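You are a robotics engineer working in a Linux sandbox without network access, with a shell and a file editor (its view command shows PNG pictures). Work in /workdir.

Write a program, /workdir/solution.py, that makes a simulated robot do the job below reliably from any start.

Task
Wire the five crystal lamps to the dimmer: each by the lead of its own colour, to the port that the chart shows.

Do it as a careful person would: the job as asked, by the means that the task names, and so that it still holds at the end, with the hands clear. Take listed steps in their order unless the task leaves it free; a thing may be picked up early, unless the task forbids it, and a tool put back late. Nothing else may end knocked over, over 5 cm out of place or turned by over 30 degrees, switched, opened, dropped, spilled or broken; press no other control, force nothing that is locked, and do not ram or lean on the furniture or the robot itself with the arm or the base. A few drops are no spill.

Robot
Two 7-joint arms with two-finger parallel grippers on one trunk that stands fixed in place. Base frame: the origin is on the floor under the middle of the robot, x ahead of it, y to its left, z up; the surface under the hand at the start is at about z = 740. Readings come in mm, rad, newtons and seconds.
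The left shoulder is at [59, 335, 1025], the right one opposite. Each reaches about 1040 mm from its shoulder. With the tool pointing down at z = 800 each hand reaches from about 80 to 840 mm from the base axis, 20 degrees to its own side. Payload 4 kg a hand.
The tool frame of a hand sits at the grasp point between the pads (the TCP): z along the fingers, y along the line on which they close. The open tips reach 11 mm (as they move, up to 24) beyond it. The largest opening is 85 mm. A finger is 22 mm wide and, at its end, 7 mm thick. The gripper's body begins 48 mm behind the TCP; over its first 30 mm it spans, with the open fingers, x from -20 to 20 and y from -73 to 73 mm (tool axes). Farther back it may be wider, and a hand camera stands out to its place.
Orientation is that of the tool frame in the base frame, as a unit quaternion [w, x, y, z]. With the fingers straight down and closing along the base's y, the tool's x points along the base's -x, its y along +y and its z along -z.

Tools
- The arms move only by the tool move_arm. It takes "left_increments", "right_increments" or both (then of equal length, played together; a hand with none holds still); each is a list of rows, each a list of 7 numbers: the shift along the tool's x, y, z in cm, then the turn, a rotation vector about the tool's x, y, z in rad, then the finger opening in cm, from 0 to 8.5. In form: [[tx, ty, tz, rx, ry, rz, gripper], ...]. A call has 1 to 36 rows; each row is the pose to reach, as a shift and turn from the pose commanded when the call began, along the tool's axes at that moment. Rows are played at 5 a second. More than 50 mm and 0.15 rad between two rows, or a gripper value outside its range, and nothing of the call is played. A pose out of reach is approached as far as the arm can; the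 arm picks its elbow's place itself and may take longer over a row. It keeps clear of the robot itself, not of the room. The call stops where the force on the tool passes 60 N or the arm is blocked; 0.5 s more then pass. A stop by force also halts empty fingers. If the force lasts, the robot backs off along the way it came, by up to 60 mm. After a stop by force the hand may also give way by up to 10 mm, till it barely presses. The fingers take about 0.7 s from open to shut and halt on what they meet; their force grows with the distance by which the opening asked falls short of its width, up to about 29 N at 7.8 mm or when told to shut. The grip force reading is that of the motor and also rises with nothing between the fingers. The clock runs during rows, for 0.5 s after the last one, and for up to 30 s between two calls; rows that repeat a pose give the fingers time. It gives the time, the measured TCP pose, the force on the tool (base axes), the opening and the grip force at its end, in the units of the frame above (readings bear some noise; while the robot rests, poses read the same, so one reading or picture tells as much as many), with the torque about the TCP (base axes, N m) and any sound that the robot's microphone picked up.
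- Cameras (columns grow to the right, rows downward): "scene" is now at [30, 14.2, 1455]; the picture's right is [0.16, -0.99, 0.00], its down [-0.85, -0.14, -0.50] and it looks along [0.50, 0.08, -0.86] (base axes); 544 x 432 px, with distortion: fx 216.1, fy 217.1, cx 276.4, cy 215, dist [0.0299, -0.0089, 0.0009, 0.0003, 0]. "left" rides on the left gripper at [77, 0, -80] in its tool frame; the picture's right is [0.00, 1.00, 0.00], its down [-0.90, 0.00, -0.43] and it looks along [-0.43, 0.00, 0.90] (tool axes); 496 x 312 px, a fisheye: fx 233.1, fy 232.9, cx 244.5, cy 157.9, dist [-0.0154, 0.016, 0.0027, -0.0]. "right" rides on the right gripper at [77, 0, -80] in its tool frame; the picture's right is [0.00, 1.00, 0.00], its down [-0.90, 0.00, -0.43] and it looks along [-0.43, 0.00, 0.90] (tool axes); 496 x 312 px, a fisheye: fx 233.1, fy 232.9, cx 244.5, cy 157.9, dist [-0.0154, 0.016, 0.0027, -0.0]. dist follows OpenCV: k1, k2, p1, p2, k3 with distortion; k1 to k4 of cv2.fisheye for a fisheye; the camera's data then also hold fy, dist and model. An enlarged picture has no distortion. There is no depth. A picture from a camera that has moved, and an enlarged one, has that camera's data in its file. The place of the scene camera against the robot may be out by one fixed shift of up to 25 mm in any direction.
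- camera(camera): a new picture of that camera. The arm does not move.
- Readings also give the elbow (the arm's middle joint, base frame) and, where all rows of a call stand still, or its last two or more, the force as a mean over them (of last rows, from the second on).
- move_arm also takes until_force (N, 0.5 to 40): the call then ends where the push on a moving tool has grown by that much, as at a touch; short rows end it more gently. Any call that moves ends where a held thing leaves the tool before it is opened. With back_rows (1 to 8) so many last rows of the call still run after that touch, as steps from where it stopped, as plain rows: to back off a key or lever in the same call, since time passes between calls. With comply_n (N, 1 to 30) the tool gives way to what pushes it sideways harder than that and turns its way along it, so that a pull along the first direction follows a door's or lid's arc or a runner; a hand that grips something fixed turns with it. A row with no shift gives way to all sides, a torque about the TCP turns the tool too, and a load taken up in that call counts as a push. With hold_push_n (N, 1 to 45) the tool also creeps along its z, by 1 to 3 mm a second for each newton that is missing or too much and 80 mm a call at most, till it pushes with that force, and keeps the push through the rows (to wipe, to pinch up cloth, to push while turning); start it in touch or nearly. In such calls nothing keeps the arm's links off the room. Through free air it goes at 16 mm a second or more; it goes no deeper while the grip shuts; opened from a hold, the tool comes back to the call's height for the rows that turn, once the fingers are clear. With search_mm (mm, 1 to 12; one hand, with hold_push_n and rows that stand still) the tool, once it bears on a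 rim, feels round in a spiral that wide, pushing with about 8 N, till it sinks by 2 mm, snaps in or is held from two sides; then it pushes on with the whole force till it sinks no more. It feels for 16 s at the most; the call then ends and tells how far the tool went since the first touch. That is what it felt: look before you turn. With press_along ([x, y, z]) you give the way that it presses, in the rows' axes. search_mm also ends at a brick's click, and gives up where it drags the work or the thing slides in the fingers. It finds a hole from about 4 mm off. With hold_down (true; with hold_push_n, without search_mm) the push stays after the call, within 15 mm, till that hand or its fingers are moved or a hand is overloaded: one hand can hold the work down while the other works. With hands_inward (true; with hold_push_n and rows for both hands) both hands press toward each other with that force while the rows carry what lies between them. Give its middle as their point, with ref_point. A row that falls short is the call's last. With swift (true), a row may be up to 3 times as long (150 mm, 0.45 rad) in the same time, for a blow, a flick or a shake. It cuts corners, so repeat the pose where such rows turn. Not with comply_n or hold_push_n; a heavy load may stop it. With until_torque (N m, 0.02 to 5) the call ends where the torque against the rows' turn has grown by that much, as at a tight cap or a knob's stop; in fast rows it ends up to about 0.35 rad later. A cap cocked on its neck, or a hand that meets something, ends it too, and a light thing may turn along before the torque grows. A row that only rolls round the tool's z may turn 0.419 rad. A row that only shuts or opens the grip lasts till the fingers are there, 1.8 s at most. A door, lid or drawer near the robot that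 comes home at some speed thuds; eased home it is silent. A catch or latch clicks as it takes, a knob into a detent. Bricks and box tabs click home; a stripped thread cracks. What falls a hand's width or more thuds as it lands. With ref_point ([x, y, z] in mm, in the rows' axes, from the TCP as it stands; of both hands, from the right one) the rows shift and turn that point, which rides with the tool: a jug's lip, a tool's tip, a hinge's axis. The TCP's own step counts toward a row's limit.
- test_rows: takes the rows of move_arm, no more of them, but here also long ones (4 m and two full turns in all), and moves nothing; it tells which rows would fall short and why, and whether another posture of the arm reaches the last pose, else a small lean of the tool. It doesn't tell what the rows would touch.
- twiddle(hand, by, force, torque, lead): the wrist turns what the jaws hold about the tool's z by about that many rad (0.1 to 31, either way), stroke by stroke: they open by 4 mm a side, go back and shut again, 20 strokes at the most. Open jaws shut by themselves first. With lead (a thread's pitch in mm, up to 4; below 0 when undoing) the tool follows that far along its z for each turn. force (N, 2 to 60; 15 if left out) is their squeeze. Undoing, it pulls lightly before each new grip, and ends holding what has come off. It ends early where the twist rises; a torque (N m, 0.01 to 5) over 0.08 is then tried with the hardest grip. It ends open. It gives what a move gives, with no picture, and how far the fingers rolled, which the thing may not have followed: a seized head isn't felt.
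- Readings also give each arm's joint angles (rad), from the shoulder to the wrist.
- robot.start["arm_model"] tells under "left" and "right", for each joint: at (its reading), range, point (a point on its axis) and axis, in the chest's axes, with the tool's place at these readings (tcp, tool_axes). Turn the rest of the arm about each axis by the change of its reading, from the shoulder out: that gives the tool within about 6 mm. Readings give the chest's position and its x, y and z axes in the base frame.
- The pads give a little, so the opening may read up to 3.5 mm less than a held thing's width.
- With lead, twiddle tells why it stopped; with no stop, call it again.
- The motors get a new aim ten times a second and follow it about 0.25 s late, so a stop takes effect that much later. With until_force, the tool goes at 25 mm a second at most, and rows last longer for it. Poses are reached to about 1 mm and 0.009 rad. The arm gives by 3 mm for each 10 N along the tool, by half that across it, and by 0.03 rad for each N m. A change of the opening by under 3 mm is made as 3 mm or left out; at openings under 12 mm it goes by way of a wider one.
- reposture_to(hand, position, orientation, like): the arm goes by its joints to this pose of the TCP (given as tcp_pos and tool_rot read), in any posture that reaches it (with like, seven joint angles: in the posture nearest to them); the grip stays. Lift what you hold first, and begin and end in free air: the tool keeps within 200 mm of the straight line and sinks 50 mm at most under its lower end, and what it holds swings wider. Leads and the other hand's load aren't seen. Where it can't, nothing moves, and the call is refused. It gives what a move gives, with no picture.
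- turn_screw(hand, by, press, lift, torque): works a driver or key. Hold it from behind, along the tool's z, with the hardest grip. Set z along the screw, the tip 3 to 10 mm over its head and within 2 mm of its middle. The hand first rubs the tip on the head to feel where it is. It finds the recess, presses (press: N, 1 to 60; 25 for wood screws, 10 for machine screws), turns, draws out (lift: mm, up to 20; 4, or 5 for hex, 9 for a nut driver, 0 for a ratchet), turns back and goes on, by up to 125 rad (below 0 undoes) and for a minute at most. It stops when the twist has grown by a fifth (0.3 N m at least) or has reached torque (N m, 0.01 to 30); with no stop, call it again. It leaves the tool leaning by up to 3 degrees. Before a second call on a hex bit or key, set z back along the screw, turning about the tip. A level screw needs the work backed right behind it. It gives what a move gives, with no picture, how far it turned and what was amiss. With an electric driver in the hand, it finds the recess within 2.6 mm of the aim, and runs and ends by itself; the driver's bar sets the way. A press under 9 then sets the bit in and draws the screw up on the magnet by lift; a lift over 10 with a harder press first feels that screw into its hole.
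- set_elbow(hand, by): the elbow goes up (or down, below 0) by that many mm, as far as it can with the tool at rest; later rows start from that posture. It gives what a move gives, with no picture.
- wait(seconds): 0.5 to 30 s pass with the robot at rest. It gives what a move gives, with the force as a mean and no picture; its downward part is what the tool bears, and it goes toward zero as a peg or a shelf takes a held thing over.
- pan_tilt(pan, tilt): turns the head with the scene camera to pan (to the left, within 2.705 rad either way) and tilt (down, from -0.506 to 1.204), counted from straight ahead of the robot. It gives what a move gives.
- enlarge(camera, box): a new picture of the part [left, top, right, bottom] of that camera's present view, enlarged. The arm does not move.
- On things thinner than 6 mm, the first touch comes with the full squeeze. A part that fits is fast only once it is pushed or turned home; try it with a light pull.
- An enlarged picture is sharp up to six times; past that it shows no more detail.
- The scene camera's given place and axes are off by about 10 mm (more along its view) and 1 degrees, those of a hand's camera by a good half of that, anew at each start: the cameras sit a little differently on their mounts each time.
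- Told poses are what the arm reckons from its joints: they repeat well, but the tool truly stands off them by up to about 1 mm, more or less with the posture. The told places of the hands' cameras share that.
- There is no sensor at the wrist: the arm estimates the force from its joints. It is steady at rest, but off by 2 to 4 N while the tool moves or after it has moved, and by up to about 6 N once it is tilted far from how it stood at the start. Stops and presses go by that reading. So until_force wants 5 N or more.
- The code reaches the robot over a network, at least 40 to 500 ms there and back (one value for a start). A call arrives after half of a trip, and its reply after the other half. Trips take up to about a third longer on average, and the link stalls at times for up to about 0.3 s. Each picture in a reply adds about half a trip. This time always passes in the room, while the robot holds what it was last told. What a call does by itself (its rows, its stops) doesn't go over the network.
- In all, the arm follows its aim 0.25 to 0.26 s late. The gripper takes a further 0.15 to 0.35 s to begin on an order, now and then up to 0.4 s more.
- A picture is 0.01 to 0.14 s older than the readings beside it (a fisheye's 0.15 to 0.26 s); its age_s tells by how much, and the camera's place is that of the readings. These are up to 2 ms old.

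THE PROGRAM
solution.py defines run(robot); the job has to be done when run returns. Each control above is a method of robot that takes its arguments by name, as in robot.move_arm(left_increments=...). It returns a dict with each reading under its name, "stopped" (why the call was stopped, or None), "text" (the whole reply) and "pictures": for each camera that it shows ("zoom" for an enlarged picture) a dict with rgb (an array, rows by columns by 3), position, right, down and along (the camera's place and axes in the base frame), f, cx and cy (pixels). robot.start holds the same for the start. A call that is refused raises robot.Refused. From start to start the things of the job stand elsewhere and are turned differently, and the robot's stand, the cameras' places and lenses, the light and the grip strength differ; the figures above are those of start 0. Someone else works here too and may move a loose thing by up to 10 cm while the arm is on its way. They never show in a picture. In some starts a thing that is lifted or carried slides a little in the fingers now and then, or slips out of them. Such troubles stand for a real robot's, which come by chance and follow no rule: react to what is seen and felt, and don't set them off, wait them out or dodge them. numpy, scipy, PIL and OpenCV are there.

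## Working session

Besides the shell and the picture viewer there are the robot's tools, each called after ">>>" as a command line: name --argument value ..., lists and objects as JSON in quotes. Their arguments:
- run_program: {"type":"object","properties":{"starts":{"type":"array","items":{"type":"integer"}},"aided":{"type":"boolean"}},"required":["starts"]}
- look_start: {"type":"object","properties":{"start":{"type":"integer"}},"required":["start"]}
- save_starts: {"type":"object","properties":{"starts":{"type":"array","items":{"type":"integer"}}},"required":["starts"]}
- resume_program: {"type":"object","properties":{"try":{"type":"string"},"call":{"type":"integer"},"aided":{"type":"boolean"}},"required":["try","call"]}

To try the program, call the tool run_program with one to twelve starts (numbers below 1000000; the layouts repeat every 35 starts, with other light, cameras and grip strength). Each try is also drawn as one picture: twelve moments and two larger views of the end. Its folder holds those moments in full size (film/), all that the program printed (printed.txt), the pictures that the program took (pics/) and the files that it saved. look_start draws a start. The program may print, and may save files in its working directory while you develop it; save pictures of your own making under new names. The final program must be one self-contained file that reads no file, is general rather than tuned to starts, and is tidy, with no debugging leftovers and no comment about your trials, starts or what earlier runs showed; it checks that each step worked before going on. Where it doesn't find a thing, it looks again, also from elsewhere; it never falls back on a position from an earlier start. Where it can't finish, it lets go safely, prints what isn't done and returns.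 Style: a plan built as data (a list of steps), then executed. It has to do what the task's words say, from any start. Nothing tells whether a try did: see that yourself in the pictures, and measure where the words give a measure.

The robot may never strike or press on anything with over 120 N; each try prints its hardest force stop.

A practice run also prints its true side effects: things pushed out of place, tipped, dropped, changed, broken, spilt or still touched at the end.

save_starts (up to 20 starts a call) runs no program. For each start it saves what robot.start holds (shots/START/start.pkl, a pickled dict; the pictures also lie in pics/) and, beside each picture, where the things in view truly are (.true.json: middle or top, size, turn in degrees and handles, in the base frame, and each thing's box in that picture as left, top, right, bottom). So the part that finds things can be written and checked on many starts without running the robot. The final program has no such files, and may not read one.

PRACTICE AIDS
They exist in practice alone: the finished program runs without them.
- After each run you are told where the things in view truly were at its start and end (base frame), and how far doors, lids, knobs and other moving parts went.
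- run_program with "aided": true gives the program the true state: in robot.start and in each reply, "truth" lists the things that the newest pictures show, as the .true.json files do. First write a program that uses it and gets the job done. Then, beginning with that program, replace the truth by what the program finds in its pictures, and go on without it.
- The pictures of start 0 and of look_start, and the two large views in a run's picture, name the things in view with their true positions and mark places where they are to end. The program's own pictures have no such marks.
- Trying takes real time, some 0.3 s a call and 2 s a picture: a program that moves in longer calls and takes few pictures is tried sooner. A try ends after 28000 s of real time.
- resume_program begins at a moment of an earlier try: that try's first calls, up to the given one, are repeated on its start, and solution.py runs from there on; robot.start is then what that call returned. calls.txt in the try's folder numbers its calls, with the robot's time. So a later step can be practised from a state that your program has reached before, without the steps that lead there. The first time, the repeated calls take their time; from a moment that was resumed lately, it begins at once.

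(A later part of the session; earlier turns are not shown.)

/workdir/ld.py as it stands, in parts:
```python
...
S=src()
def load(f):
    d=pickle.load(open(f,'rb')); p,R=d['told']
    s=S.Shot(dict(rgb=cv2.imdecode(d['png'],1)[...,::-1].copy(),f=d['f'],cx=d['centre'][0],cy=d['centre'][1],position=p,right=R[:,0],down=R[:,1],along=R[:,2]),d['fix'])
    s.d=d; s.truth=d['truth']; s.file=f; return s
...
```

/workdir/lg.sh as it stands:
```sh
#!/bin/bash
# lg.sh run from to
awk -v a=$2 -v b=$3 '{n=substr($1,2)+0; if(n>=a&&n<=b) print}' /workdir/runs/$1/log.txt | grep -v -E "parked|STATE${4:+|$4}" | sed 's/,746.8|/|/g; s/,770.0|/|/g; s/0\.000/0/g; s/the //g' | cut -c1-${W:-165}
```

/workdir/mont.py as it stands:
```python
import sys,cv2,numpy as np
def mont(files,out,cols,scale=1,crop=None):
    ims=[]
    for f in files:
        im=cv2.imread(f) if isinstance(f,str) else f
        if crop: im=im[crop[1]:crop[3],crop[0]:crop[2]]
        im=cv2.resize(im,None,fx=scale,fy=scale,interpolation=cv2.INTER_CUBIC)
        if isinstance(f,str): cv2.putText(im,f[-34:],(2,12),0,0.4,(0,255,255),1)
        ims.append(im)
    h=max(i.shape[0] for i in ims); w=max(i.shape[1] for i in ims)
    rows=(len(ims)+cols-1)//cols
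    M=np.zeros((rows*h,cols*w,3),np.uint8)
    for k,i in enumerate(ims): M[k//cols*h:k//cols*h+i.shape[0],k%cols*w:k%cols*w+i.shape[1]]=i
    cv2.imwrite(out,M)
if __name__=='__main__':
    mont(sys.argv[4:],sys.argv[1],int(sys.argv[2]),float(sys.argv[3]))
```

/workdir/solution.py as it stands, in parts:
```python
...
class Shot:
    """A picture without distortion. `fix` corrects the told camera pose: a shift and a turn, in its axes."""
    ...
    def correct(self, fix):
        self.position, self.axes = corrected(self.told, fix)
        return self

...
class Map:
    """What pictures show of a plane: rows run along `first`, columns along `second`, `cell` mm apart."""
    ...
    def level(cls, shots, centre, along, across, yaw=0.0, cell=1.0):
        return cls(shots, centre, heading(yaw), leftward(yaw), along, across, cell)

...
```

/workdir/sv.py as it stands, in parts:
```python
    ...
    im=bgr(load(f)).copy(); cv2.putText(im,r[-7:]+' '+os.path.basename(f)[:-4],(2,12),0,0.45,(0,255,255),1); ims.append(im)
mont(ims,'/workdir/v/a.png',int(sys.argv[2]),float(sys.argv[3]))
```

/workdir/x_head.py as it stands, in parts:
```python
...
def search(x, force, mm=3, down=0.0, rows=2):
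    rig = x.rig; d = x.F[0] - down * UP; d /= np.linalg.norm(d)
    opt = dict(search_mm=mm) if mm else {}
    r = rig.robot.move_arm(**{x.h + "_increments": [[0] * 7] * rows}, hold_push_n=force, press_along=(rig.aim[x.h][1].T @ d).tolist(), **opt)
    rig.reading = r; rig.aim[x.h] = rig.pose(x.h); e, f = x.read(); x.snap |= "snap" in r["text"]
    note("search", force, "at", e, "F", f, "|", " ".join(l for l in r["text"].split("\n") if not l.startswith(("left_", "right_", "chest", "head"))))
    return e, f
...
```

>>> run_program --starts '[11,17,7,16]' --aided true

```text
start 11: the program ran to its end; ended at 881 s after 424 calls; force stops 0; side effects: none; picture: runs/040_start11/film.png
truly, at the start (base frame, mm): orange lead middle [353.0, 95.0, 743.0]; orange plug middle [496.0, 68.0, 747.0], turned -124.0 degrees; orange plug middle [430.0, -28.0, 747.0], turned -124.0 degrees; white lead middle [334.0, -408.0, 742.0]; white plug middle [478.0, -390.0, 747.0], turned -106.0 degrees; white plug middle [446.0, -501.0, 747.0], turned -106.0 degrees; purple lead middle [350.0, -246.0, 744.0]; purple plug middle [465.0, -161.0, 747.0], turned -79.0 degrees; purple plug middle [496.0, -274.0, 747.0], turned -78.0 degrees; blue lead middle [393.0, 253.0, 743.0]; blue plug middle [537.0, 269.0, 747.0], turned -107.0 degrees; blue plug middle [503.0, 158.0, 747.0], turned -107.0 degrees; green lead middle [365.0, -138.0, 743.0]; green plug middle [502.0, -91.0, 747.0], turned -94.0 degrees; green plug middle [494.0, -206.0, 747.0], turned -94.0 degrees; selenite lamp middle [683.0, 78.0, 840.0], turned -74.0 degrees
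truly, at the end (base frame, mm): orange lead middle [507.0, 26.0, 754.0]; orange plug middle [627.0, 208.0, 770.0], turned -65.0 degrees; orange plug middle [593.0, -117.0, 770.0], turned -77.0 degrees; white lead middle [488.0, -89.0, 753.0]; white plug middle [605.0, 54.0, 770.0], turned -73.0 degrees; white plug middle [612.0, -187.0, 770.0], turned -75.0 degrees; purple lead middle [476.0, -188.0, 754.0]; purple plug middle [583.0, -82.0, 769.0], turned -77.0 degrees; purple plug middle [594.0, -289.0, 769.0], turned -92.0 degrees; blue lead middle [514.0, -301.0, 754.0]; blue plug middle [603.0, -152.0, 770.0], turned -75.0 degrees; blue plug middle [665.0, -405.0, 770.0], turned -94.0 degrees; green lead middle [493.0, -351.0, 752.0]; green plug middle [620.0, -222.0, 770.0], turned -75.0 degrees; green plug middle [599.0, -508.0, 770.0], turned -120.0 degrees; end ball middle [414.0, 510.0, 758.0], turned -90.0 degrees
Looking again: the right hand was stopped: stopped in row 1 (right hand): the held thing left the tool; the commanded pose is now the measured one
Looking again: the right hand was stopped: stopped in row 3 (right hand): the force on the tool changed by as much as was asked; the commanded pose now lies on the row's line, as far along as the tool got
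All five lamps are wired.
875.6 424

start 17: the program ran to its end; ended at 928 s after 490 calls; force stops 0; side effects: none; picture: runs/040_start17/film.png
truly, at the start (base frame, mm): orange lead middle [399.0, 181.0, 743.0]; orange plug middle [542.0, 156.0, 747.0], turned -124.0 degrees; orange plug middle [478.0, 58.0, 747.0], turned -120.0 degrees; white lead middle [332.0, -232.0, 743.0]; white plug middle [458.0, -157.0, 747.0], turned -74.0 degrees; white plug middle [469.0, -263.0, 747.0], turned -83.0 degrees; purple lead middle [439.0, 23.0, 744.0]; purple plug middle [578.0, 34.0, 747.0], turned -105.0 degrees; purple plug middle [548.0, -79.0, 747.0], turned -105.0 degrees; blue lead middle [327.0, 195.0, 743.0]; blue plug middle [439.0, 288.0, 747.0], turned -74.0 degrees; blue plug middle [471.0, 179.0, 747.0], turned -76.0 degrees; green lead middle [424.0, -140.0, 743.0]; green plug middle [515.0, -26.0, 747.0], turned -62.0 degrees; green plug middle [569.0, -129.0, 747.0], turned -63.0 degrees; selenite lamp middle [679.0, 216.0, 840.0], turned -108.0 degrees
truly, at the end (base frame, mm): orange lead middle [512.0, 208.0, 750.0]; orange plug middle [650.0, 342.0, 769.0], turned -87.0 degrees; orange plug middle [606.0, 64.0, 769.0], turned -91.0 degrees; white lead middle [521.0, 107.0, 757.0]; white plug middle [601.0, 240.0, 770.0], turned -107.0 degrees; white plug middle [608.0, -8.0, 770.0], turned -90.0 degrees; purple lead middle [480.0, -8.0, 752.0]; purple plug middle [605.0, 99.0, 769.0], turned -88.0 degrees; purple plug middle [600.0, -137.0, 770.0], turned -89.0 degrees; blue lead middle [512.0, -62.0, 760.0]; blue plug middle [607.0, 28.0, 769.0], turned -90.0 degrees; blue plug middle [606.0, -246.0, 770.0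], turned -97.0 degrees; green lead middle [514.0, -201.0, 751.0]; green plug middle [609.0, -44.0, 770.0], turned -88.0 degrees; green plug middle [637.0, -363.0, 770.0], turned -102.0 degrees; thumb nut middle [381.0, -585.0, 756.0], turned -90.0 degrees
Looking again: the left hand was stopped: stopped in row 6 (left hand): the force on the tool changed by as much as was asked; the commanded pose now lies on the row's line, as far along as the tool got
All five lamps are wired.
926.0 490

start 7: the program ran to its end; ended at 1492 s after 634 calls; force stops 0; side effects: none; picture: runs/040_start7/film.png
truly, at the start (base frame, mm): orange lead middle [436.0, -7.0, 742.0]; orange plug middle [562.0, 74.0, 747.0], turned -81.0 degrees; orange plug middle [571.0, -38.0, 747.0], turned -79.0 degrees; white lead middle [464.0, -258.0, 743.0]; white plug middle [595.0, -195.0, 747.0], turned -87.0 degrees; white plug middle [599.0, -311.0, 747.0], turned -88.0 degrees; purple lead middle [482.0, -208.0, 743.0]; purple plug middle [603.0, -127.0, 747.0], turned -80.0 degrees; purple plug middle [624.0, -242.0, 747.0], turned -80.0 degrees; blue lead middle [558.0, 267.0, 743.0]; blue plug middle [633.0, 391.0, 747.0], turned -55.0 degrees; blue plug middle [700.0, 297.0, 747.0], turned -55.0 degrees; green lead middle [479.0, -7.0, 744.0]; green plug middle [619.0, 27.0, 747.0], turned -99.0 degrees; green plug middle [602.0, -85.0, 747.0], turned -100.0 degrees; agate lamp middle [791.0, -316.0, 822.0], turned -101.0 degrees
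truly, at the end (base frame, mm): orange lead middle [651.0, 164.0, 751.0]; orange plug middle [821.0, 285.0, 770.0], turned -64.0 degrees; orange plug middle [694.0, 9.0, 769.0], turned -91.0 degrees; white lead middle [566.0, 56.0, 751.0]; white plug middle [678.0, 189.0, 770.0], turned -86.0 degrees; white plug middle [694.0, -63.0, 769.0], turned -91.0 degrees; purple lead middle [586.0, -107.0, 751.0]; purple plug middle [695.0, 44.0, 770.0], turned -88.0 degrees; purple plug middle [706.0, -202.0, 769.0], turned -90.0 degrees; blue lead middle [598.0, -140.0, 756.0]; blue plug middle [694.0, -27.0, 770.0], turned -91.0 degrees; blue plug middle [716.0, -302.0, 770.0], turned -102.0 degrees; green lead middle [620.0, -181.0, 758.0]; green plug middle [693.0, -99.0, 769.0], turned -91.0 degrees; green plug middle [700.0, -389.0, 770.0], turned -127.0 degrees; end ball middle [514.0, 550.0, 758.0], turned -90.0 degrees
Looking again: the left hand was stopped: stopped in row 4 (left hand): the force on the tool changed by as much as was asked; the commanded pose now lies on the row's line, as far along as the tool got
Looking again: the right hand was stopped: stopped in row 3 (right hand): the held thing left the tool; the commanded pose is now the measured one
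Looking again: the white lead was not gripped cleanly
Looking again: the white cord does not lie free there
Looking again: the white lead was not gripped cleanly
Looking again: the fingers did not get down to the table
Looking again: the left hand was stopped: stopped in row 2 (left hand): the force on the tool changed by as much as was asked; the commanded pose now lies on the row's line, as far along as the tool got
Looking again: the left hand was stopped: stopped in row 3 (left hand): the force on the tool changed by as much as was asked; the commanded pose now lies on the row's line, as far along as the tool got
All five lamps are wired.
1484.3 634

start 16: the program ran to its end; ended at 1287 s after 668 calls; force stops 0; side effects: none; picture: runs/040_start16/film.png
truly, at the start (base frame, mm): orange lead middle [450.0, 83.0, 743.0]; orange plug middle [574.0, 159.0, 747.0], turned -82.0 degrees; orange plug middle [590.0, 45.0, 747.0], turned -82.0 degrees; white lead middle [438.0, -374.0, 743.0]; white plug middle [578.0, -350.0, 747.0], turned -105.0 degrees; white plug middle [556.0, -461.0, 747.0], turned -104.0 degrees; purple lead middle [503.0, -256.0, 744.0]; purple plug middle [623.0, -171.0, 747.0], turned -77.0 degrees; purple plug middle [643.0, -287.0, 747.0], turned -78.0 degrees; blue lead middle [583.0, 269.0, 743.0]; blue plug middle [685.0, 373.0, 747.0], turned -68.0 degrees; blue plug middle [729.0, 265.0, 747.0], turned -68.0 degrees; green lead middle [469.0, -69.0, 743.0]; green plug middle [602.0, -9.0, 747.0], turned -89.0 degrees; green plug middle [603.0, -125.0, 747.0], turned -89.0 degrees; selenite lamp middle [784.0, 124.0, 840.0], turned -88.0 degrees
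truly, at the end (base frame, mm): orange lead middle [626.0, 107.0, 751.0]; orange plug middle [781.0, 240.0, 770.0], turned -74.0 degrees; orange plug middle [701.0, -32.0, 770.0], turned -84.0 degrees; white lead middle [600.0, 9.0, 758.0]; white plug middle [702.0, 121.0, 770.0], turned -86.0 degrees; white plug middle [710.0, -104.0, 769.0], turned -82.0 degrees; purple lead middle [601.0, -101.0, 759.0]; purple plug middle [725.0, -242.0, 770.0], turned -83.0 degrees; purple plug middle [697.0, 3.0, 770.0], turned -83.0 degrees; blue lead middle [591.0, -219.0, 751.0]; blue plug middle [705.0, -68.0, 770.0], turned -84.0 degrees; blue plug middle [707.0, -355.0, 770.0], turned -91.0 degrees; green lead middle [629.0, -297.0, 752.0]; green plug middle [713.0, -140.0, 769.0], turned -82.0 degrees; green plug middle [766.0, -453.0, 770.0], turned -116.0 degrees; end ball middle [514.0, 500.0, 758.0], turned -90.0 degrees
Looking again: the blue plug has shifted in the fingers
All five lamps are wired.
1284.4 668
```

```bash
cd /workdir && python3 sm.py 040 | cut -c1-240
```

```text
== 040_start7 23 moves; peaks 16 11 15 13 17 16 21 13 26 8
c58 s30 gr (602,-85|-10) r0.1 =>L 16N
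c86 s37 gr (592,-1|61) r0.1,y-0.2 p5.2 r0.1,light p4.0 sh-2.8 re(644,-37|0) P4.1/24 P3.0/28 P0.7/30 H =>5 11N
c131 s45 or (561,74|9) l0.1 =>L 15N
c162 s52 or (590,-68|-88) r0.1 spot(632,-49|0)
c177 s57 or (644,-56|-50) l0.1,y0.2 H =>2 13N
c211 s64 wh (594,-195|2) l0.17,y-0.4 spot(595,-74|0) !left row 4 (left hand); commanded pose now l
c227 s69 wh (600,-308|-21) fill0.69 opt[165.8,305,70] !DRAW white (600,-308|-21) 105 <r0,cord,y0> (546,-284|-24) (480,-305|9) cord 0.000 r0.1,cord w3.2
c244 s74 wh (539,-305|-5) r0.1 !NOHOLE (705.3,-26.4,770.0|-2.8) [[706.5 -25. H =>4 17N
c282 s82 wh (610,-83|-81) opt[119.2,31.2,70] r0.1,light w12.5 spot(624,-38|0) !right row 3 (right hand): held thing left to
c295 s87 wh (607,-67|-84) opt[141,64,70] r0.1,light spot(564,-50|0)
c310 s92 wh (577,-76|-58) opt[163.2,18.5,70] l0.1,light,y0.2 w0.000 !white lead was not gripped cleanly
c322 s96 wh (588,-89|-59) fill0.82 opt[176,185.5,70] !DRAW white (588,-89|-59) 49 <l0,cord,y0> (566,-50|-55) (499,-72|-20) cord 61.8 !white cord does not lie free there
c331 s101 wh (587,-89|-58) fill0.82 opt[179,188.5,170] !DRAW white (587,-89|-58) 64 <l0,cord,y0> (552,-30|-58) (479,-83|-23) cord 0.000 l0.1,cord w3.2
c347 s106 wh (549,-98|-25) opt[55.5,14,70] l0.1,light w2.6 !white lead was not gripped cleanly
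c358 s110 wh (556,-90|-26) opt[51.5,64,70] !high [1.3 -0.32 3.1] [2.4 0.10 3.6] None !fingers did not get down to table
c367 s114 wh (558,-82|-22) (558,-81|-22) opt[97,64,70] l0.1,light re(588,-26|0) P5.6/26 P5.5/33 P0.2/30 =>L 16N
c406 s122 pu (624,-241|9) r0.1 =>L 21N
c437 s129 pu (602,-126|6) l0.1 spot(636,-14|-22) !snag !left row 2 (left hand); commanded pose now l
c454 s134 pu !MOVED? green (702.7,-432.5,770.0|-18.2) None (602,-123|3) opt[50,14,70] l0.1,light re(636,-14|-22) !snag P2.6/20 P2.1/25 P2.1/29 spot(588,10|-22) !snag !left row 3 (left hand); commanded pose now l
c480 s139 pu !MOVED? green (702.7,-432.5,770.0|-18.2) None (602,-118|0) opt[50,64,70] l0.1 H =>1 13N
c514 s146 bl !MOVED? green (702.7,-432.5,770.0|-18.2) None (699,296|35) l0.1 spot(563,55|0)
c529 s151 bl !MOVED? green (702.7,-432.5,770.0|-18.2) None (567,57|-26) opt[50,14,70] r0.1,light re(575,7|-22) P3.8/28 P3.8/34 P0.6/32 !AG[2.5 =>L 26N
c582 s158 bl !MOVED? green (702.7,-432.5,770.0|-18.2) None (569,111|95) opt[123.5,14,70] l0.1,light re(659,103|-22) P4.3/27 P2.4/26 P0.4/30 !NOHOLE (709.4,-28.2,770.0|-0.7) [] H =>3 8N !MOVED? green (702.7,-432.5,770.0|-18.2) None
c634 t1484 !END []
== 040_start11 12 moves; peaks 17 12 7 18 10 9 17 7 9 15
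c56 s29 pu (496,-274|12) r0.1 =>L 17N
c84 s36 pu (466,-157|6) l0.1 H =>1 12N
c120 s43 gr (493,-206|-3) r0.1 =>L 7N
c147 s50 gr (536,-81|72) opt[97,14,70] r0.1,light,y-0.4 spot(545,-127|0) !snag !right row 1 (right hand): held thing left to
c164 s55 gr !MOVED dimmer (619.1,-127.6,770.0|2.6) (613.0 (541,-77|75) opt[250.2,64,70] r0.1,light,y-0.4 w14.0 p-4.0 sh4.8 spot(539,-140|0) !snag !right row 3 (right hand); commanded pose now
c180 s60 gr (562,-117|59) r0.1,y-0.2 H =>5 18N
c219 s67 or (431,-28|-33) l0.1 H =>2 10N
c255 s74 or (508,70|22) l0.1 =>L 9N
c284 s81 wh (478,-389|-15) r0.1 LU0.20/-4.0 =>L 17N
c313 s88 wh (476,-373|-85) opt[50,14,70] r0.1,light re(506,-327|0) P0.6/30 H =>4 7N
c349 s95 bl (504,157|-17) r0.1 =>L 9N
c376 s102 bl (445,-18|99) opt[189,14,70] l0.1,light p8.6 re(542,-40|22) P2.3/26 P0.6/31 =>3 15N
c424 t876 !END []
== 040_start16 18 moves; peaks 11 17 22 14 19 21 11 14 14 16 16 16 5
c56 s29 gr (603,-125|0) r0.1 !NOHOLE (779.3,-460.2,770.0|-26.4) [] =>L 11N
c84 s37 gr (605,-65|86) r0.1,y3.1 spot(553,-116|51)
c98 s41 gr (554,-110|58) r0.1,y-0.2 H =>5 17N
c134 s48 or (589,44|8) l0.1 !NOHOLE (711.6,-68.2,770.0|12.1) [[711.3 -68. H !AG[-0.73 !AG[1.1 =>2 22N FAIL spot(624,16|0)
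c208 s56 or !MOVED dimmer (710.4,-67.8,770.0|12.8) (718.4 (578,159|44) l0.1 =>L 14N
c237 s63 or (640,11|-40) l0.1 !NOHOLE (718.4,-66.8,770.0|7.0) [[718.9 -67.2 H =>2 19N FAIL spot(645,-43|0)
c279 s71 or (646,-43|-33) l0.1 H =>2 21N FAIL spot(645,-91|0)
c318 s78 or (644,-93|-47) l0.1,y0.2 H =>2 11N
c354 s85 wh (577,-350|-15) opt[90.5,14,70] r0.1,light spot(645,-103|-17)
c369 s90 wh (554,-453|-63) r0.1 !NOHOLE (719.5,-67.2,770.0|7.4) [[720.1 -67.6 H =>4 14N
c407 s98 wh (646,-104|18) opt[101.8,14,70] l0.17,light re(610,-67|0) P3.2/26 P2.9/30 P1.2/33 =>L 14N
c442 s105 pu (587,-159|-57) l0.1,y0.2 H =>1 16N
c480 s112 pu (626,-165|-73) fill0.82 opt[174.5,174.5,70] !DRAW purple (626,-165|-73) 50 <r0,cord,y0> (615,-128|-71) (548,-150|-37) cord 0.000 r0.1,cord w2.7
c497 s117 pu (556,-176|-94) r0.1 =>L 16N
c526 s124 bl (728,265|22) l0.1 spot(669,65|0)
c542 s129 bl (670,63|-6) r0.1,y0.2 p4.6 r0.1,light p3.4 re(669,65|-5) P2.9/20 P2.9/26 P-0.5/24 =>L 16N
c581 s137 bl (575,87|88) opt[170,14.8,70] l0.1,light p7.4 sh-12.0 re(633,29|-22) P3.5/24 P2.4/27 P1.0/30 !NOHOLE (719.2,-67.0,770.0|7.4) [] H LU-5.0/11.5 spot(490,-42|85) !blue plug has shifted in fingers
c615 s145 bl (486,-46|62) r0.1 p10.9 r0.1,light p9.2 re(490,-102|0) P0.1/29 !NOHOLE (720.7,-66.5,770.0|7.0) [] H =>3 5N
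c668 t1284 !END []
== 040_start17 13 moves; peaks 14 14 18 12 8 18 12 17 22 16 16
c58 s30 pu (547,-79|-14) r0.1 =>L 14N
c86 s37 pu (577,33|-15) l0.1 H =>1 14N
c122 s44 bl (469,177|13) opt[76.5,14,70] r0.1,light re(475,123|11) P2.2/27 P0.9/31 P0.9/35 =>L 18N
c160 s51 bl (371,138|102) opt[8,14,70] l0.1 p3.4 l0.1,light p3.4 re(391,75|22) P0.6/38 !NOHOLE (621.0,27.4,770.0|0.6) [[622.0 -8.8 7 H =>3 12N
c207 s60 or (531,35|-5) l0.1 H =>2 8N
c240 s67 or (553,151|2) l0.1 =>L 18N
c270 s74 wh (459,-156|15) opt[2,14,70] l0.1 spot(547,-80|0) !left row 6 (left hand); commanded pose now l
c286 s79 wh (446,-258|-43) r0.1 H =>4 12N
c322 s86 wh (550,-73|-26) opt[50,14,70] l0.1,light re(571,-31|40) P3.4/30 P0.9/32 P0.9/38 =>L 17N
c360 s93 gr (527,-20|18) r0.1 H =>5 22N FAIL spot(570,-67|0)
c399 s100 gr !DRAW green (574,-127|22) 91 <l0,cord,y0> (483,-151|5) (379,-185|18) cord 0.000 l0.1,cord w3.2
c413 s104 gr (568,-67|-4) r0.1 H =>5 16N
c449 s111 gr (486,-174|1) r0.1 =>L 16N
c490 t926 !END []
```

```bash
cd /workdir && W=125 ./lg.sh 040_start16 134 206 'examine|options|loose|sight|touched' | awk '{$2="";$3=""; print}'
```

```text
c144   shut <l0.1,firm,y0.0> 13.2 [-1.4 -0.50 6.4] [0.043 -1.7 1.7]
c145   hold 13.2 0 0.20 0.57 [T [0.50 -0.27 0.20] 0.07 90]
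c148   NOHOLE (711.6,-68.2|12.1) [[711.3 -68.6 770.0] [719.1 -103.9 770.0]]
c150   hole 2 [-1.5 0.39 0] [12.1 12.8] [T [[lamp dimmer [765.0 -56.0 774.0] 12.0]]]
c152   holder right 2 [80.0 [27.4 75 6.0 0 0.30 0.40]]
c155   HELD True [-0.34 -0.93 -2.0] [-5.8 -0.50 16.7]
c156   hold 13.2 0 0.40 -0.57 [T [0.37 0.43 -0.38] -0.49 90]
c156   lined [[0.64 0.19 0]] [1.9 1.2 0.50]
c157   to [-13.0 0 0.30] [-13.4 0.008 -2.2] [-3.5 -0.44 -0.10]
c158   to [-8.0 0 0.30] [-8.3 0.10 -3.1] [1.6 -0.16 0.80]
c159   to [-6.5 0 0.30] [-7.5 -0.20 -2.5] [-0.87 1.1 0.40]
c160   to [-5.0 0 0.30] [-7.3 -0.34 -2.2] [-4.4 1.3 1.3]
c161   to [-0.79 0 0.60] [-4.8 -0.92 -2.6] [-5.4 2.7 2.1]
c162   to [0.51 1.3 0.86] [-4.7 -0.82 -2.5] [-6.5 1.3 1.9]
c163   to [1.8 2.0 0.79] [-4.7 -0.72 -2.5] [-7.7 0.73 2.0]
c164   to [3.1 2.3 0.79] [-4.5 -0.67 -2.5] [-9.7 1.8 3.1]
c165   to [4.4 3.2 1.6] [-3.4 -0.09 -2.3] [-10.4 -0.72 0.70]
c166   to [5.7 2.9 0.65] [-3.0 -0.17 -2.3] [-12.1 0.70 2.4]
c167   to [7.0 3.2 0.93] [-2.9 -0.10 -2.3] [-13.6 1.7 2.7]
c168   to [17.0 3.2 0.63] [0.14 -0.59 -4.0] [-21.9 6.0 4.3]
c170   to [-6.5 -0.57 -4.1] [-0.63 -0.82 -5.0] [10.8 -2.9 0]
c171   to [-0.63 -0.82 -5.0] [-0.73 -0.80 -4.9] [0.11 0.49 4.3]
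c171   AGAIN [-0.73 -0.80 -4.9]
c173   to [-4.0 -0.80 0] [-4.8 -0.80 -3.8] [1.9 -0.22 1.7]
c175   to [-4.1 0.64 -0.35] [-4.9 -0.48 -2.3] [-2.1 -0.46 0.20]
c176   to [-2.8 0.42 -0.21] [-4.8 -0.50 -2.3] [-3.5 0.19 1.1]
c177   to [-1.5 0.51 0.56] [-4.8 -0.50 -2.2] [-4.6 0.63 0.60]
c178   to [-0.21 0.82 0.62] [-4.8 -0.50 -2.2] [-6.0 0.33 0.80]
c179   to [1.1 0.99 -0.07] [-4.7 -0.53 -2.2] [-9.8 3.0 3.4]
c180   to [2.4 2.5 0.91] [-4.5 -0.45 -1.8] [-9.8 -0.34 3.2]
c181   to [3.7 2.3 1.8] [-4.4 -0.47 -1.8] [-10.9 0.51 2.9]
c182   to [5.0 2.6 2.4] [-4.3 -0.40 -1.8] [-12.4 1.5 3.4]
c183   to [18.0 2.6 2.1] [1.8 -1.1 -4.6] [-20.1 3.7 3.2]
c185   to [-4.8 -0.94 -4.7] [0.97 -0.98 -5.2] [7.3 -4.4 2.1]
c186   to [0.97 -0.98 -5.2] [1.1 -1.0 -5.1] [-1.2 -1.2 4.7]
c186   AGAIN [1.1 -1.0 -5.1]
c188   to [-4.0 -1.0 0] [-5.6 -1.8 -3.9] [2.6 -0.28 -0.20]
c190   to [-3.8 0.48 0.07] [-4.3 -0.81 -3.0] [0.52 -0.43 -1.4]
c191   to [-2.5 0.27 -0.91] [-4.3 -0.81 -3.0] [-2.5 0.57 0.30]
c192   to [-1.2 0.56 -0.70] [-4.3 -0.81 -3.0] [-3.9 0.16 0.60]
c193   to [0.11 0.64 -0.28] [-4.2 -0.83 -3.0] [-5.4 1.2 1.2]
c194   to [1.4 1.2 -0.30] [-4.2 -0.73 -2.9] [-6.2 0.49 0.20]
c195   to [2.7 1.5 -1.6] [-4.1 -0.66 -2.7] [-10.6 4.2 5.4]
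c196   to [4.0 3.6 0.44] [-3.9 -0.49 -2.6] [-10.5 1.2 2.7]
c197   to [5.3 4.2 0.93] [-3.9 -0.39 -2.6] [-11.6 0.57 2.6]
c198   to [21.3 4.2 0.63] [9.5 -2.0 -4.2] [-13.4 -3.0 1.1]
c200   to [-6.5 -2.0 -4.3] [-6.3 -2.1 -7.7] [2.3 0.002 -0.40]
c201   to [-20.0 -2.0 -4.3] [-19.2 -1.8 -6.5] [1.3 0.83 0]
c201   RESULT orange lead in port 2 left False depth -19.2 stuck False roll -0.20
c202   to [-23.0 0 0] [-22.0 0.13 -3.1] [2.4 -0.65 0.30]
c204   short right [1.9 -3.1 -0.80] [0.20 1.3 -0.30] right joints allow a turn about tool's z of: [5.76, -1.396] ch
c205   spot (624.4,16.2|0.0)
c205   lower (624.4,16.2|0.0) [0.40 -0.70 1.6]
```

```bash
cd /workdir && W=125 ./lg.sh 040_start16 245 312 'examine|options|loose|sight|touched|holder|short' | awk '{$2="";$3=""; print}'; W=125 ./lg.sh 040_start17 365 395 'examine|options|loose|sight|touched|holder' | awk '{$2="";$3=""; print}'
```

```text
c248   shut <l0.1,firm,y0.0> 13.2 [-0.30 -1.3 5.5] [0.044 -1.5 1.6]
c249   hold 13.2 0 0.20 0.57 [T [1.6 -0.14 0.20] -0.47 90]
c252   NOHOLE (718.4,-66.8|7.0) [[718.9 -67.2 770.0] [723.6 -102.8 770.0]]
c254   hole 2 [0.40 -0.60 0] [7.0 7.7] [T [[lamp dimmer [774.0 -60.0 774.0] 7.0]]]
c259   HELD True [0.74 0.023 -1.5] [-6.4 -2.3 16.6]
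c260   hold 13.2 0 0.60 -0 [T [1.1 -0.07 0.13] 0.23 90]
c260   lined [[0.13 0.19 0]] [-0.40 1.5 0.80]
c261   to [-13.0 0 0.30] [-15.6 -0.10 -1.3] [-0.57 -1.9 0.40]
c262   to [-8.0 0 0.30] [-9.8 -0.27 -1.3] [1.6 0.59 -0.40]
c263   to [-6.5 0 0.30] [-7.9 -0.13 -0.53] [1.1 1.2 -2.3]
c264   to [-5.0 0 0.30] [-8.0 0.30 -0.83] [0.80 0.70 -1.8]
c265   to [-1.5 0 0.60] [-6.2 -0.06 -0.63] [-3.1 0.73 0.30]
c266   to [-0.23 0.36 0.51] [-6.2 -0.06 -0.53] [-5.1 2.0 0.60]
c267   to [1.1 1.4 0.25] [-6.1 -0.07 -0.43] [-8.5 2.8 1.5]
c268   to [2.4 2.7 -0.10] [-6.0 0.13 -0.43] [-9.9 1.3 2.3]
c269   to [3.7 3.4 0.11] [-5.9 0.21 -0.33] [-10.6 0.12 2.1]
c270   to [13.7 3.4 -0.19] [-1.9 0.27 0.17] [-19.3 4.6 5.3]
c272   to [-8.5 0.38 0.17] [-11.2 0.53 -1.1] [1.0 0.16 -1.6]
c273   to [-22.0 0.38 0.17] [-23.9 0.93 -1.9] [1.7 0.78 -1.5]
c273   RESULT orange lead in port 2 left False depth -23.9 stuck False roll -0.20
c274   to [-23.9 0 0] [-26.0 0.82 -1.3] [1.9 0.55 -0.20]
c276   spot (645.2,-43.1|0.0)
c276   lower (645.2,-43.1|0.0) [0.20 -0.10 -0.20]
c289   shut <l0.1,firm,y0.0> 13.2 [0.70 0.20 3.9] [-1.1 -2.0 1.6]
c290   hold 13.2 0 0.80 -0 [T [0.66 -0.27 0.20] -0.25 90]
c293   hole 2 [-0.22 0.54 0] [7.7 8.1] [T [[lamp dimmer [774.0 -60.0 774.0] 7.0]]]
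c298   HELD True [0.34 0.06 -1.6] [-5.7 -2.0 15.6]
c299   hold 13.2 0 0.20 -0 [T [0.09 -0.41 -0.37] 0.24 90]
c299   lined [[0.78 -0.41 0]] [-0.90 0.60 0.30]
c300   to [-13.0 0 0.30] [-15.7 -0.23 -0.73] [0.34 0.96 -0.40]
c301   to [-8.0 0 0.30] [-10.7 0.37 -0.33] [0.24 -1.9 -0.20]
c302   to [-4.2 0 0.60] [-6.8 0.22 -0.33] [0.86 -1.0 1.0]
c303   to [-2.9 -0.52 1.0] [-6.5 -0.73 -0.025] [-1.2 -1.2 0.80]
c304   to [-1.6 -1.1 1.6] [-6.1 -1.3 0.07] [-3.5 -0.22 0.40]
c305   to [-0.31 -1.2 1.8] [-6.1 -1.2 0.17] [-3.5 -0.004 -0.60]
c306   to [0.99 -1.2 1.4] [-6.1 -1.2 0.17] [-7.9 2.5 1.9]
c307   to [2.3 0.020 1.4] [-6.0 -1.1 0.17] [-8.8 0.84 1.8]
c308   to [3.6 0.44 1.2] [-5.9 -1.0 0.17] [-10.3 2.3 2.3]
c309   to [13.6 0.44 0.91] [-1.6 -0.31 0.17] [-20.7 6.9 5.6]
c311   to [-8.3 -0.19 0.07] [-10.3 -0.10 -1.3] [1.3 -1.9 0.60]
c312   to [-21.8 -0.19 0.07] [-23.6 -0.13 -0.83] [1.7 -1.0 2.2]
c312   RESULT orange lead in port 2 left False depth -23.6 stuck False roll -0.20
c370   shut <r0.1,firm,y0.0> 13.7 [-2.9 -0.80 5.3] [-1.6 1.7 1.5]
c371   hold 13.7 0 3.0 -0 [T [3.1 -0.41 0.20] 0.57 90]
c374   hole 5 [-0.50 -0.54 0] [1.3 1.3] [T [[lamp dimmer [677.0 29.0 774.0] 1.0]]]
c379   HELD True [0.16 -0.031 -0.62] [-3.9 1.8 19.9]
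c380   hold 13.7 0 -0 -0 [T [-0.29 -0.47 0.50] 0.29 90]
c380   lined [[0.11 0.40 0]] [-1.2 0.10 0.80]
c381   to [-13.0 0 0.30] [-15.4 -0.17 -0.60] [-1.2 0.23 -0.80]
c382   to [-8.0 0 0.30] [-10.2 -0.08 -0.80] [0.20 -0.10 0.20]
c383   to [-3.7 0 0.60] [-6.5 0.43 -0.70] [-2.0 0.24 -2.4]
c384   to [-2.4 0.12 -1.4] [-6.2 0.43 -0.80] [-4.4 -0.90 -0.40]
c385   to [-1.1 -0.33 -1.9] [-6.1 0.43 -0.90] [-6.4 -0.56 1.8]
c386   to [0.22 -0.61 -2.1] [-6.0 0.42 -0.80] [-9.9 -1.3 2.9]
c387   to [1.5 -1.2 -1.4] [-5.8 0.52 -0.70] [-11.0 -1.3 2.5]
c388   to [2.8 -1.9 -1.1] [-5.0 0.10 -0.50] [-11.8 0.06 2.4]
c389   to [4.1 -1.8 -0.81] [-5.0 0.20 -0.40] [-14.3 -1.1 3.4]
c390   to [14.1 -1.8 -1.1] [-0.28 -0.20 -2.0] [-21.6 -3.2 5.9]
c392   to [-6.8 -0.40 -2.1] [-9.1 0.59 -3.6] [1.2 -0.53 0.50]
c393   to [-20.3 -0.40 -2.1] [-21.7 0.37 -3.1] [2.3 -1.5 0.50]
c393   RESULT green lead in port 5 right False depth -21.7 stuck False roll 0
c394   to [-23.0 0 0] [-24.0 0.43 -0.30] [0.007 0.30 0.10]
```

```bash
cd /workdir && cat > t16.py <<'E'
import re,glob,sys,numpy as np
for run in sys.argv[1:]:
    R=[]
    for f in sorted(glob.glob(f'runs/{run}_*/log.txt')):
        for l in open(f):
            if m:=re.search(r'to \[-13.0 \S+ 0.30\] \[(\S+) (\S+) (\S+)\]',l): R.append([float(m[1])+13,float(m[2]),float(m[3])-.3])
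    R=np.array(R); print(run,len(R),'mean',R.mean(0).round(2),'sd',R.std(0).round(2),'n>2',(abs(R)>2).sum(0))
E
python3 t16.py 034 035 036 040; grep -c short runs/03[456]*/log.txt runs/040*/log.txt | tr '\n' ' ' | sed 's/runs.//g; s/.log.txt//g'; grep -n -i "stopped" runs/040_start16/calls.txt | head -5; sed -n '150,158p' runs/040_start16/calls.txt | cut -c1-400
```

```text
034 32 mean [-0.45 -0.24 -0.32] sd [0.93 0.91 0.69] n>2 [0 0 1]
035 80 mean [-0.36 -0.22 -0.13] sd [1.13 0.78 0.84] n>2 [4 2 2]
036 98 mean [-0.43  0.08 -0.02] sd [1.46 0.67 0.76] n>2 [9 0 1]
040 44 mean [-0.26  0.06 -0.2 ] sd [1.13 0.75 0.86] n>2 [6 0 2]
034_start4:2 034_start7:4 034_start8:0 035_start0:0 035_start1:5 035_start10:2 035_start2:2 035_start3:2 035_start5:3 035_start6:1 035_start9:1 036_start11:3 036_start12:4 036_start13:2 036_start14:4 036_start15:3 036_start16:1 036_start17:2 036_start18:1 036_start19:3 040_start11:1 040_start16:7 040_start17:1 040_start7:5 150 259.1 s enlarge
151 262.3 s move_arm
152 264.5 s move_arm
153 269.1 s move_arm
154 271.4 s move_arm
155 273.2 s move_arm
156 273.3 s enlarge
157 275.2 s move_arm
158 276.0 s move_arm
```

```bash
cd /workdir && cat ld.py | head -30; cat > ov.py <<'E'
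import sys
from ld import *
import importlib.util
# ov.py run cols n1 n2 ... : level maps from the three tiles that END at shot n
spec=importlib.util.spec_from_file_location('S','/workdir/solution.py'); S=importlib.util.module_from_spec(spec); sys.modules['S']=S; spec.loader.exec_module(S)
run=sys.argv[1]; ims=[]
for n in sys.argv[3:]:
    r=run
    if ':' in n: r,n=n.split(':')
    fs=[glob.glob(f'/workdir/runs/{r}/s{int(n)+k:03d}_*.pkl')[0] for k in (1,2,3)]
    shots=[]
    for f in fs:
        d=pickle.load(open(f,'rb')); s=S.Shot.__new__(S.Shot); s.rgb=cv2.imdecode(d['png'],1)[...,::-1].copy(); s.f=d['f']; s.centre=d['centre']; s.told=d['told']; s.correct(d['fix']); shots.append(s)
    m=S.Map.level(shots,np.array([0,0,S.PLUG_Z]),(260,860),(-560,500),cell=1.4)
    im=np.ascontiguousarray(np.clip(m.rgb,0,255).astype(np.uint8)[::-1,::-1,::-1]); cv2.putText(im,f'{r[-7:]} s{n}',(2,14),0,0.5,(0,0,255),1); ims.append(im)
mont(ims,'/workdir/v/a.png',int(sys.argv[2]),1.0)
E
python3 ov.py 040_start7 2 30 64 69 82 129 134
```

```text
import pickle,glob,cv2,numpy as np,os
def src(*names):
    g={'__name__':'sol'}
    import sys,types
    m=types.ModuleType('sol'); sys.modules['sol']=m
    for f in sorted(glob.glob('/workdir/src/[a-z]_*.py')): exec(compile(open(f).read(),f,'exec'),m.__dict__)
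    return m
S=src()
def load(f):
    d=pickle.load(open(f,'rb')); p,R=d['told']
    s=S.Shot(dict(rgb=cv2.imdecode(d['png'],1)[...,::-1].copy(),f=d['f'],cx=d['centre'][0],cy=d['centre'][1],position=p,right=R[:,0],down=R[:,1],along=R[:,2]),d['fix'])
    s.d=d; s.truth=d['truth']; s.file=f; return s
def shots(run,pat='*'): return [load(f) for f in sorted(glob.glob(f'/workdir/runs/{run}/s[0-9]*{pat}*.pkl'))]
def bgr(s): return np.ascontiguousarray((s.rgb if hasattr(s,'rgb') else s)[...,::-1])
from mont import mont
```

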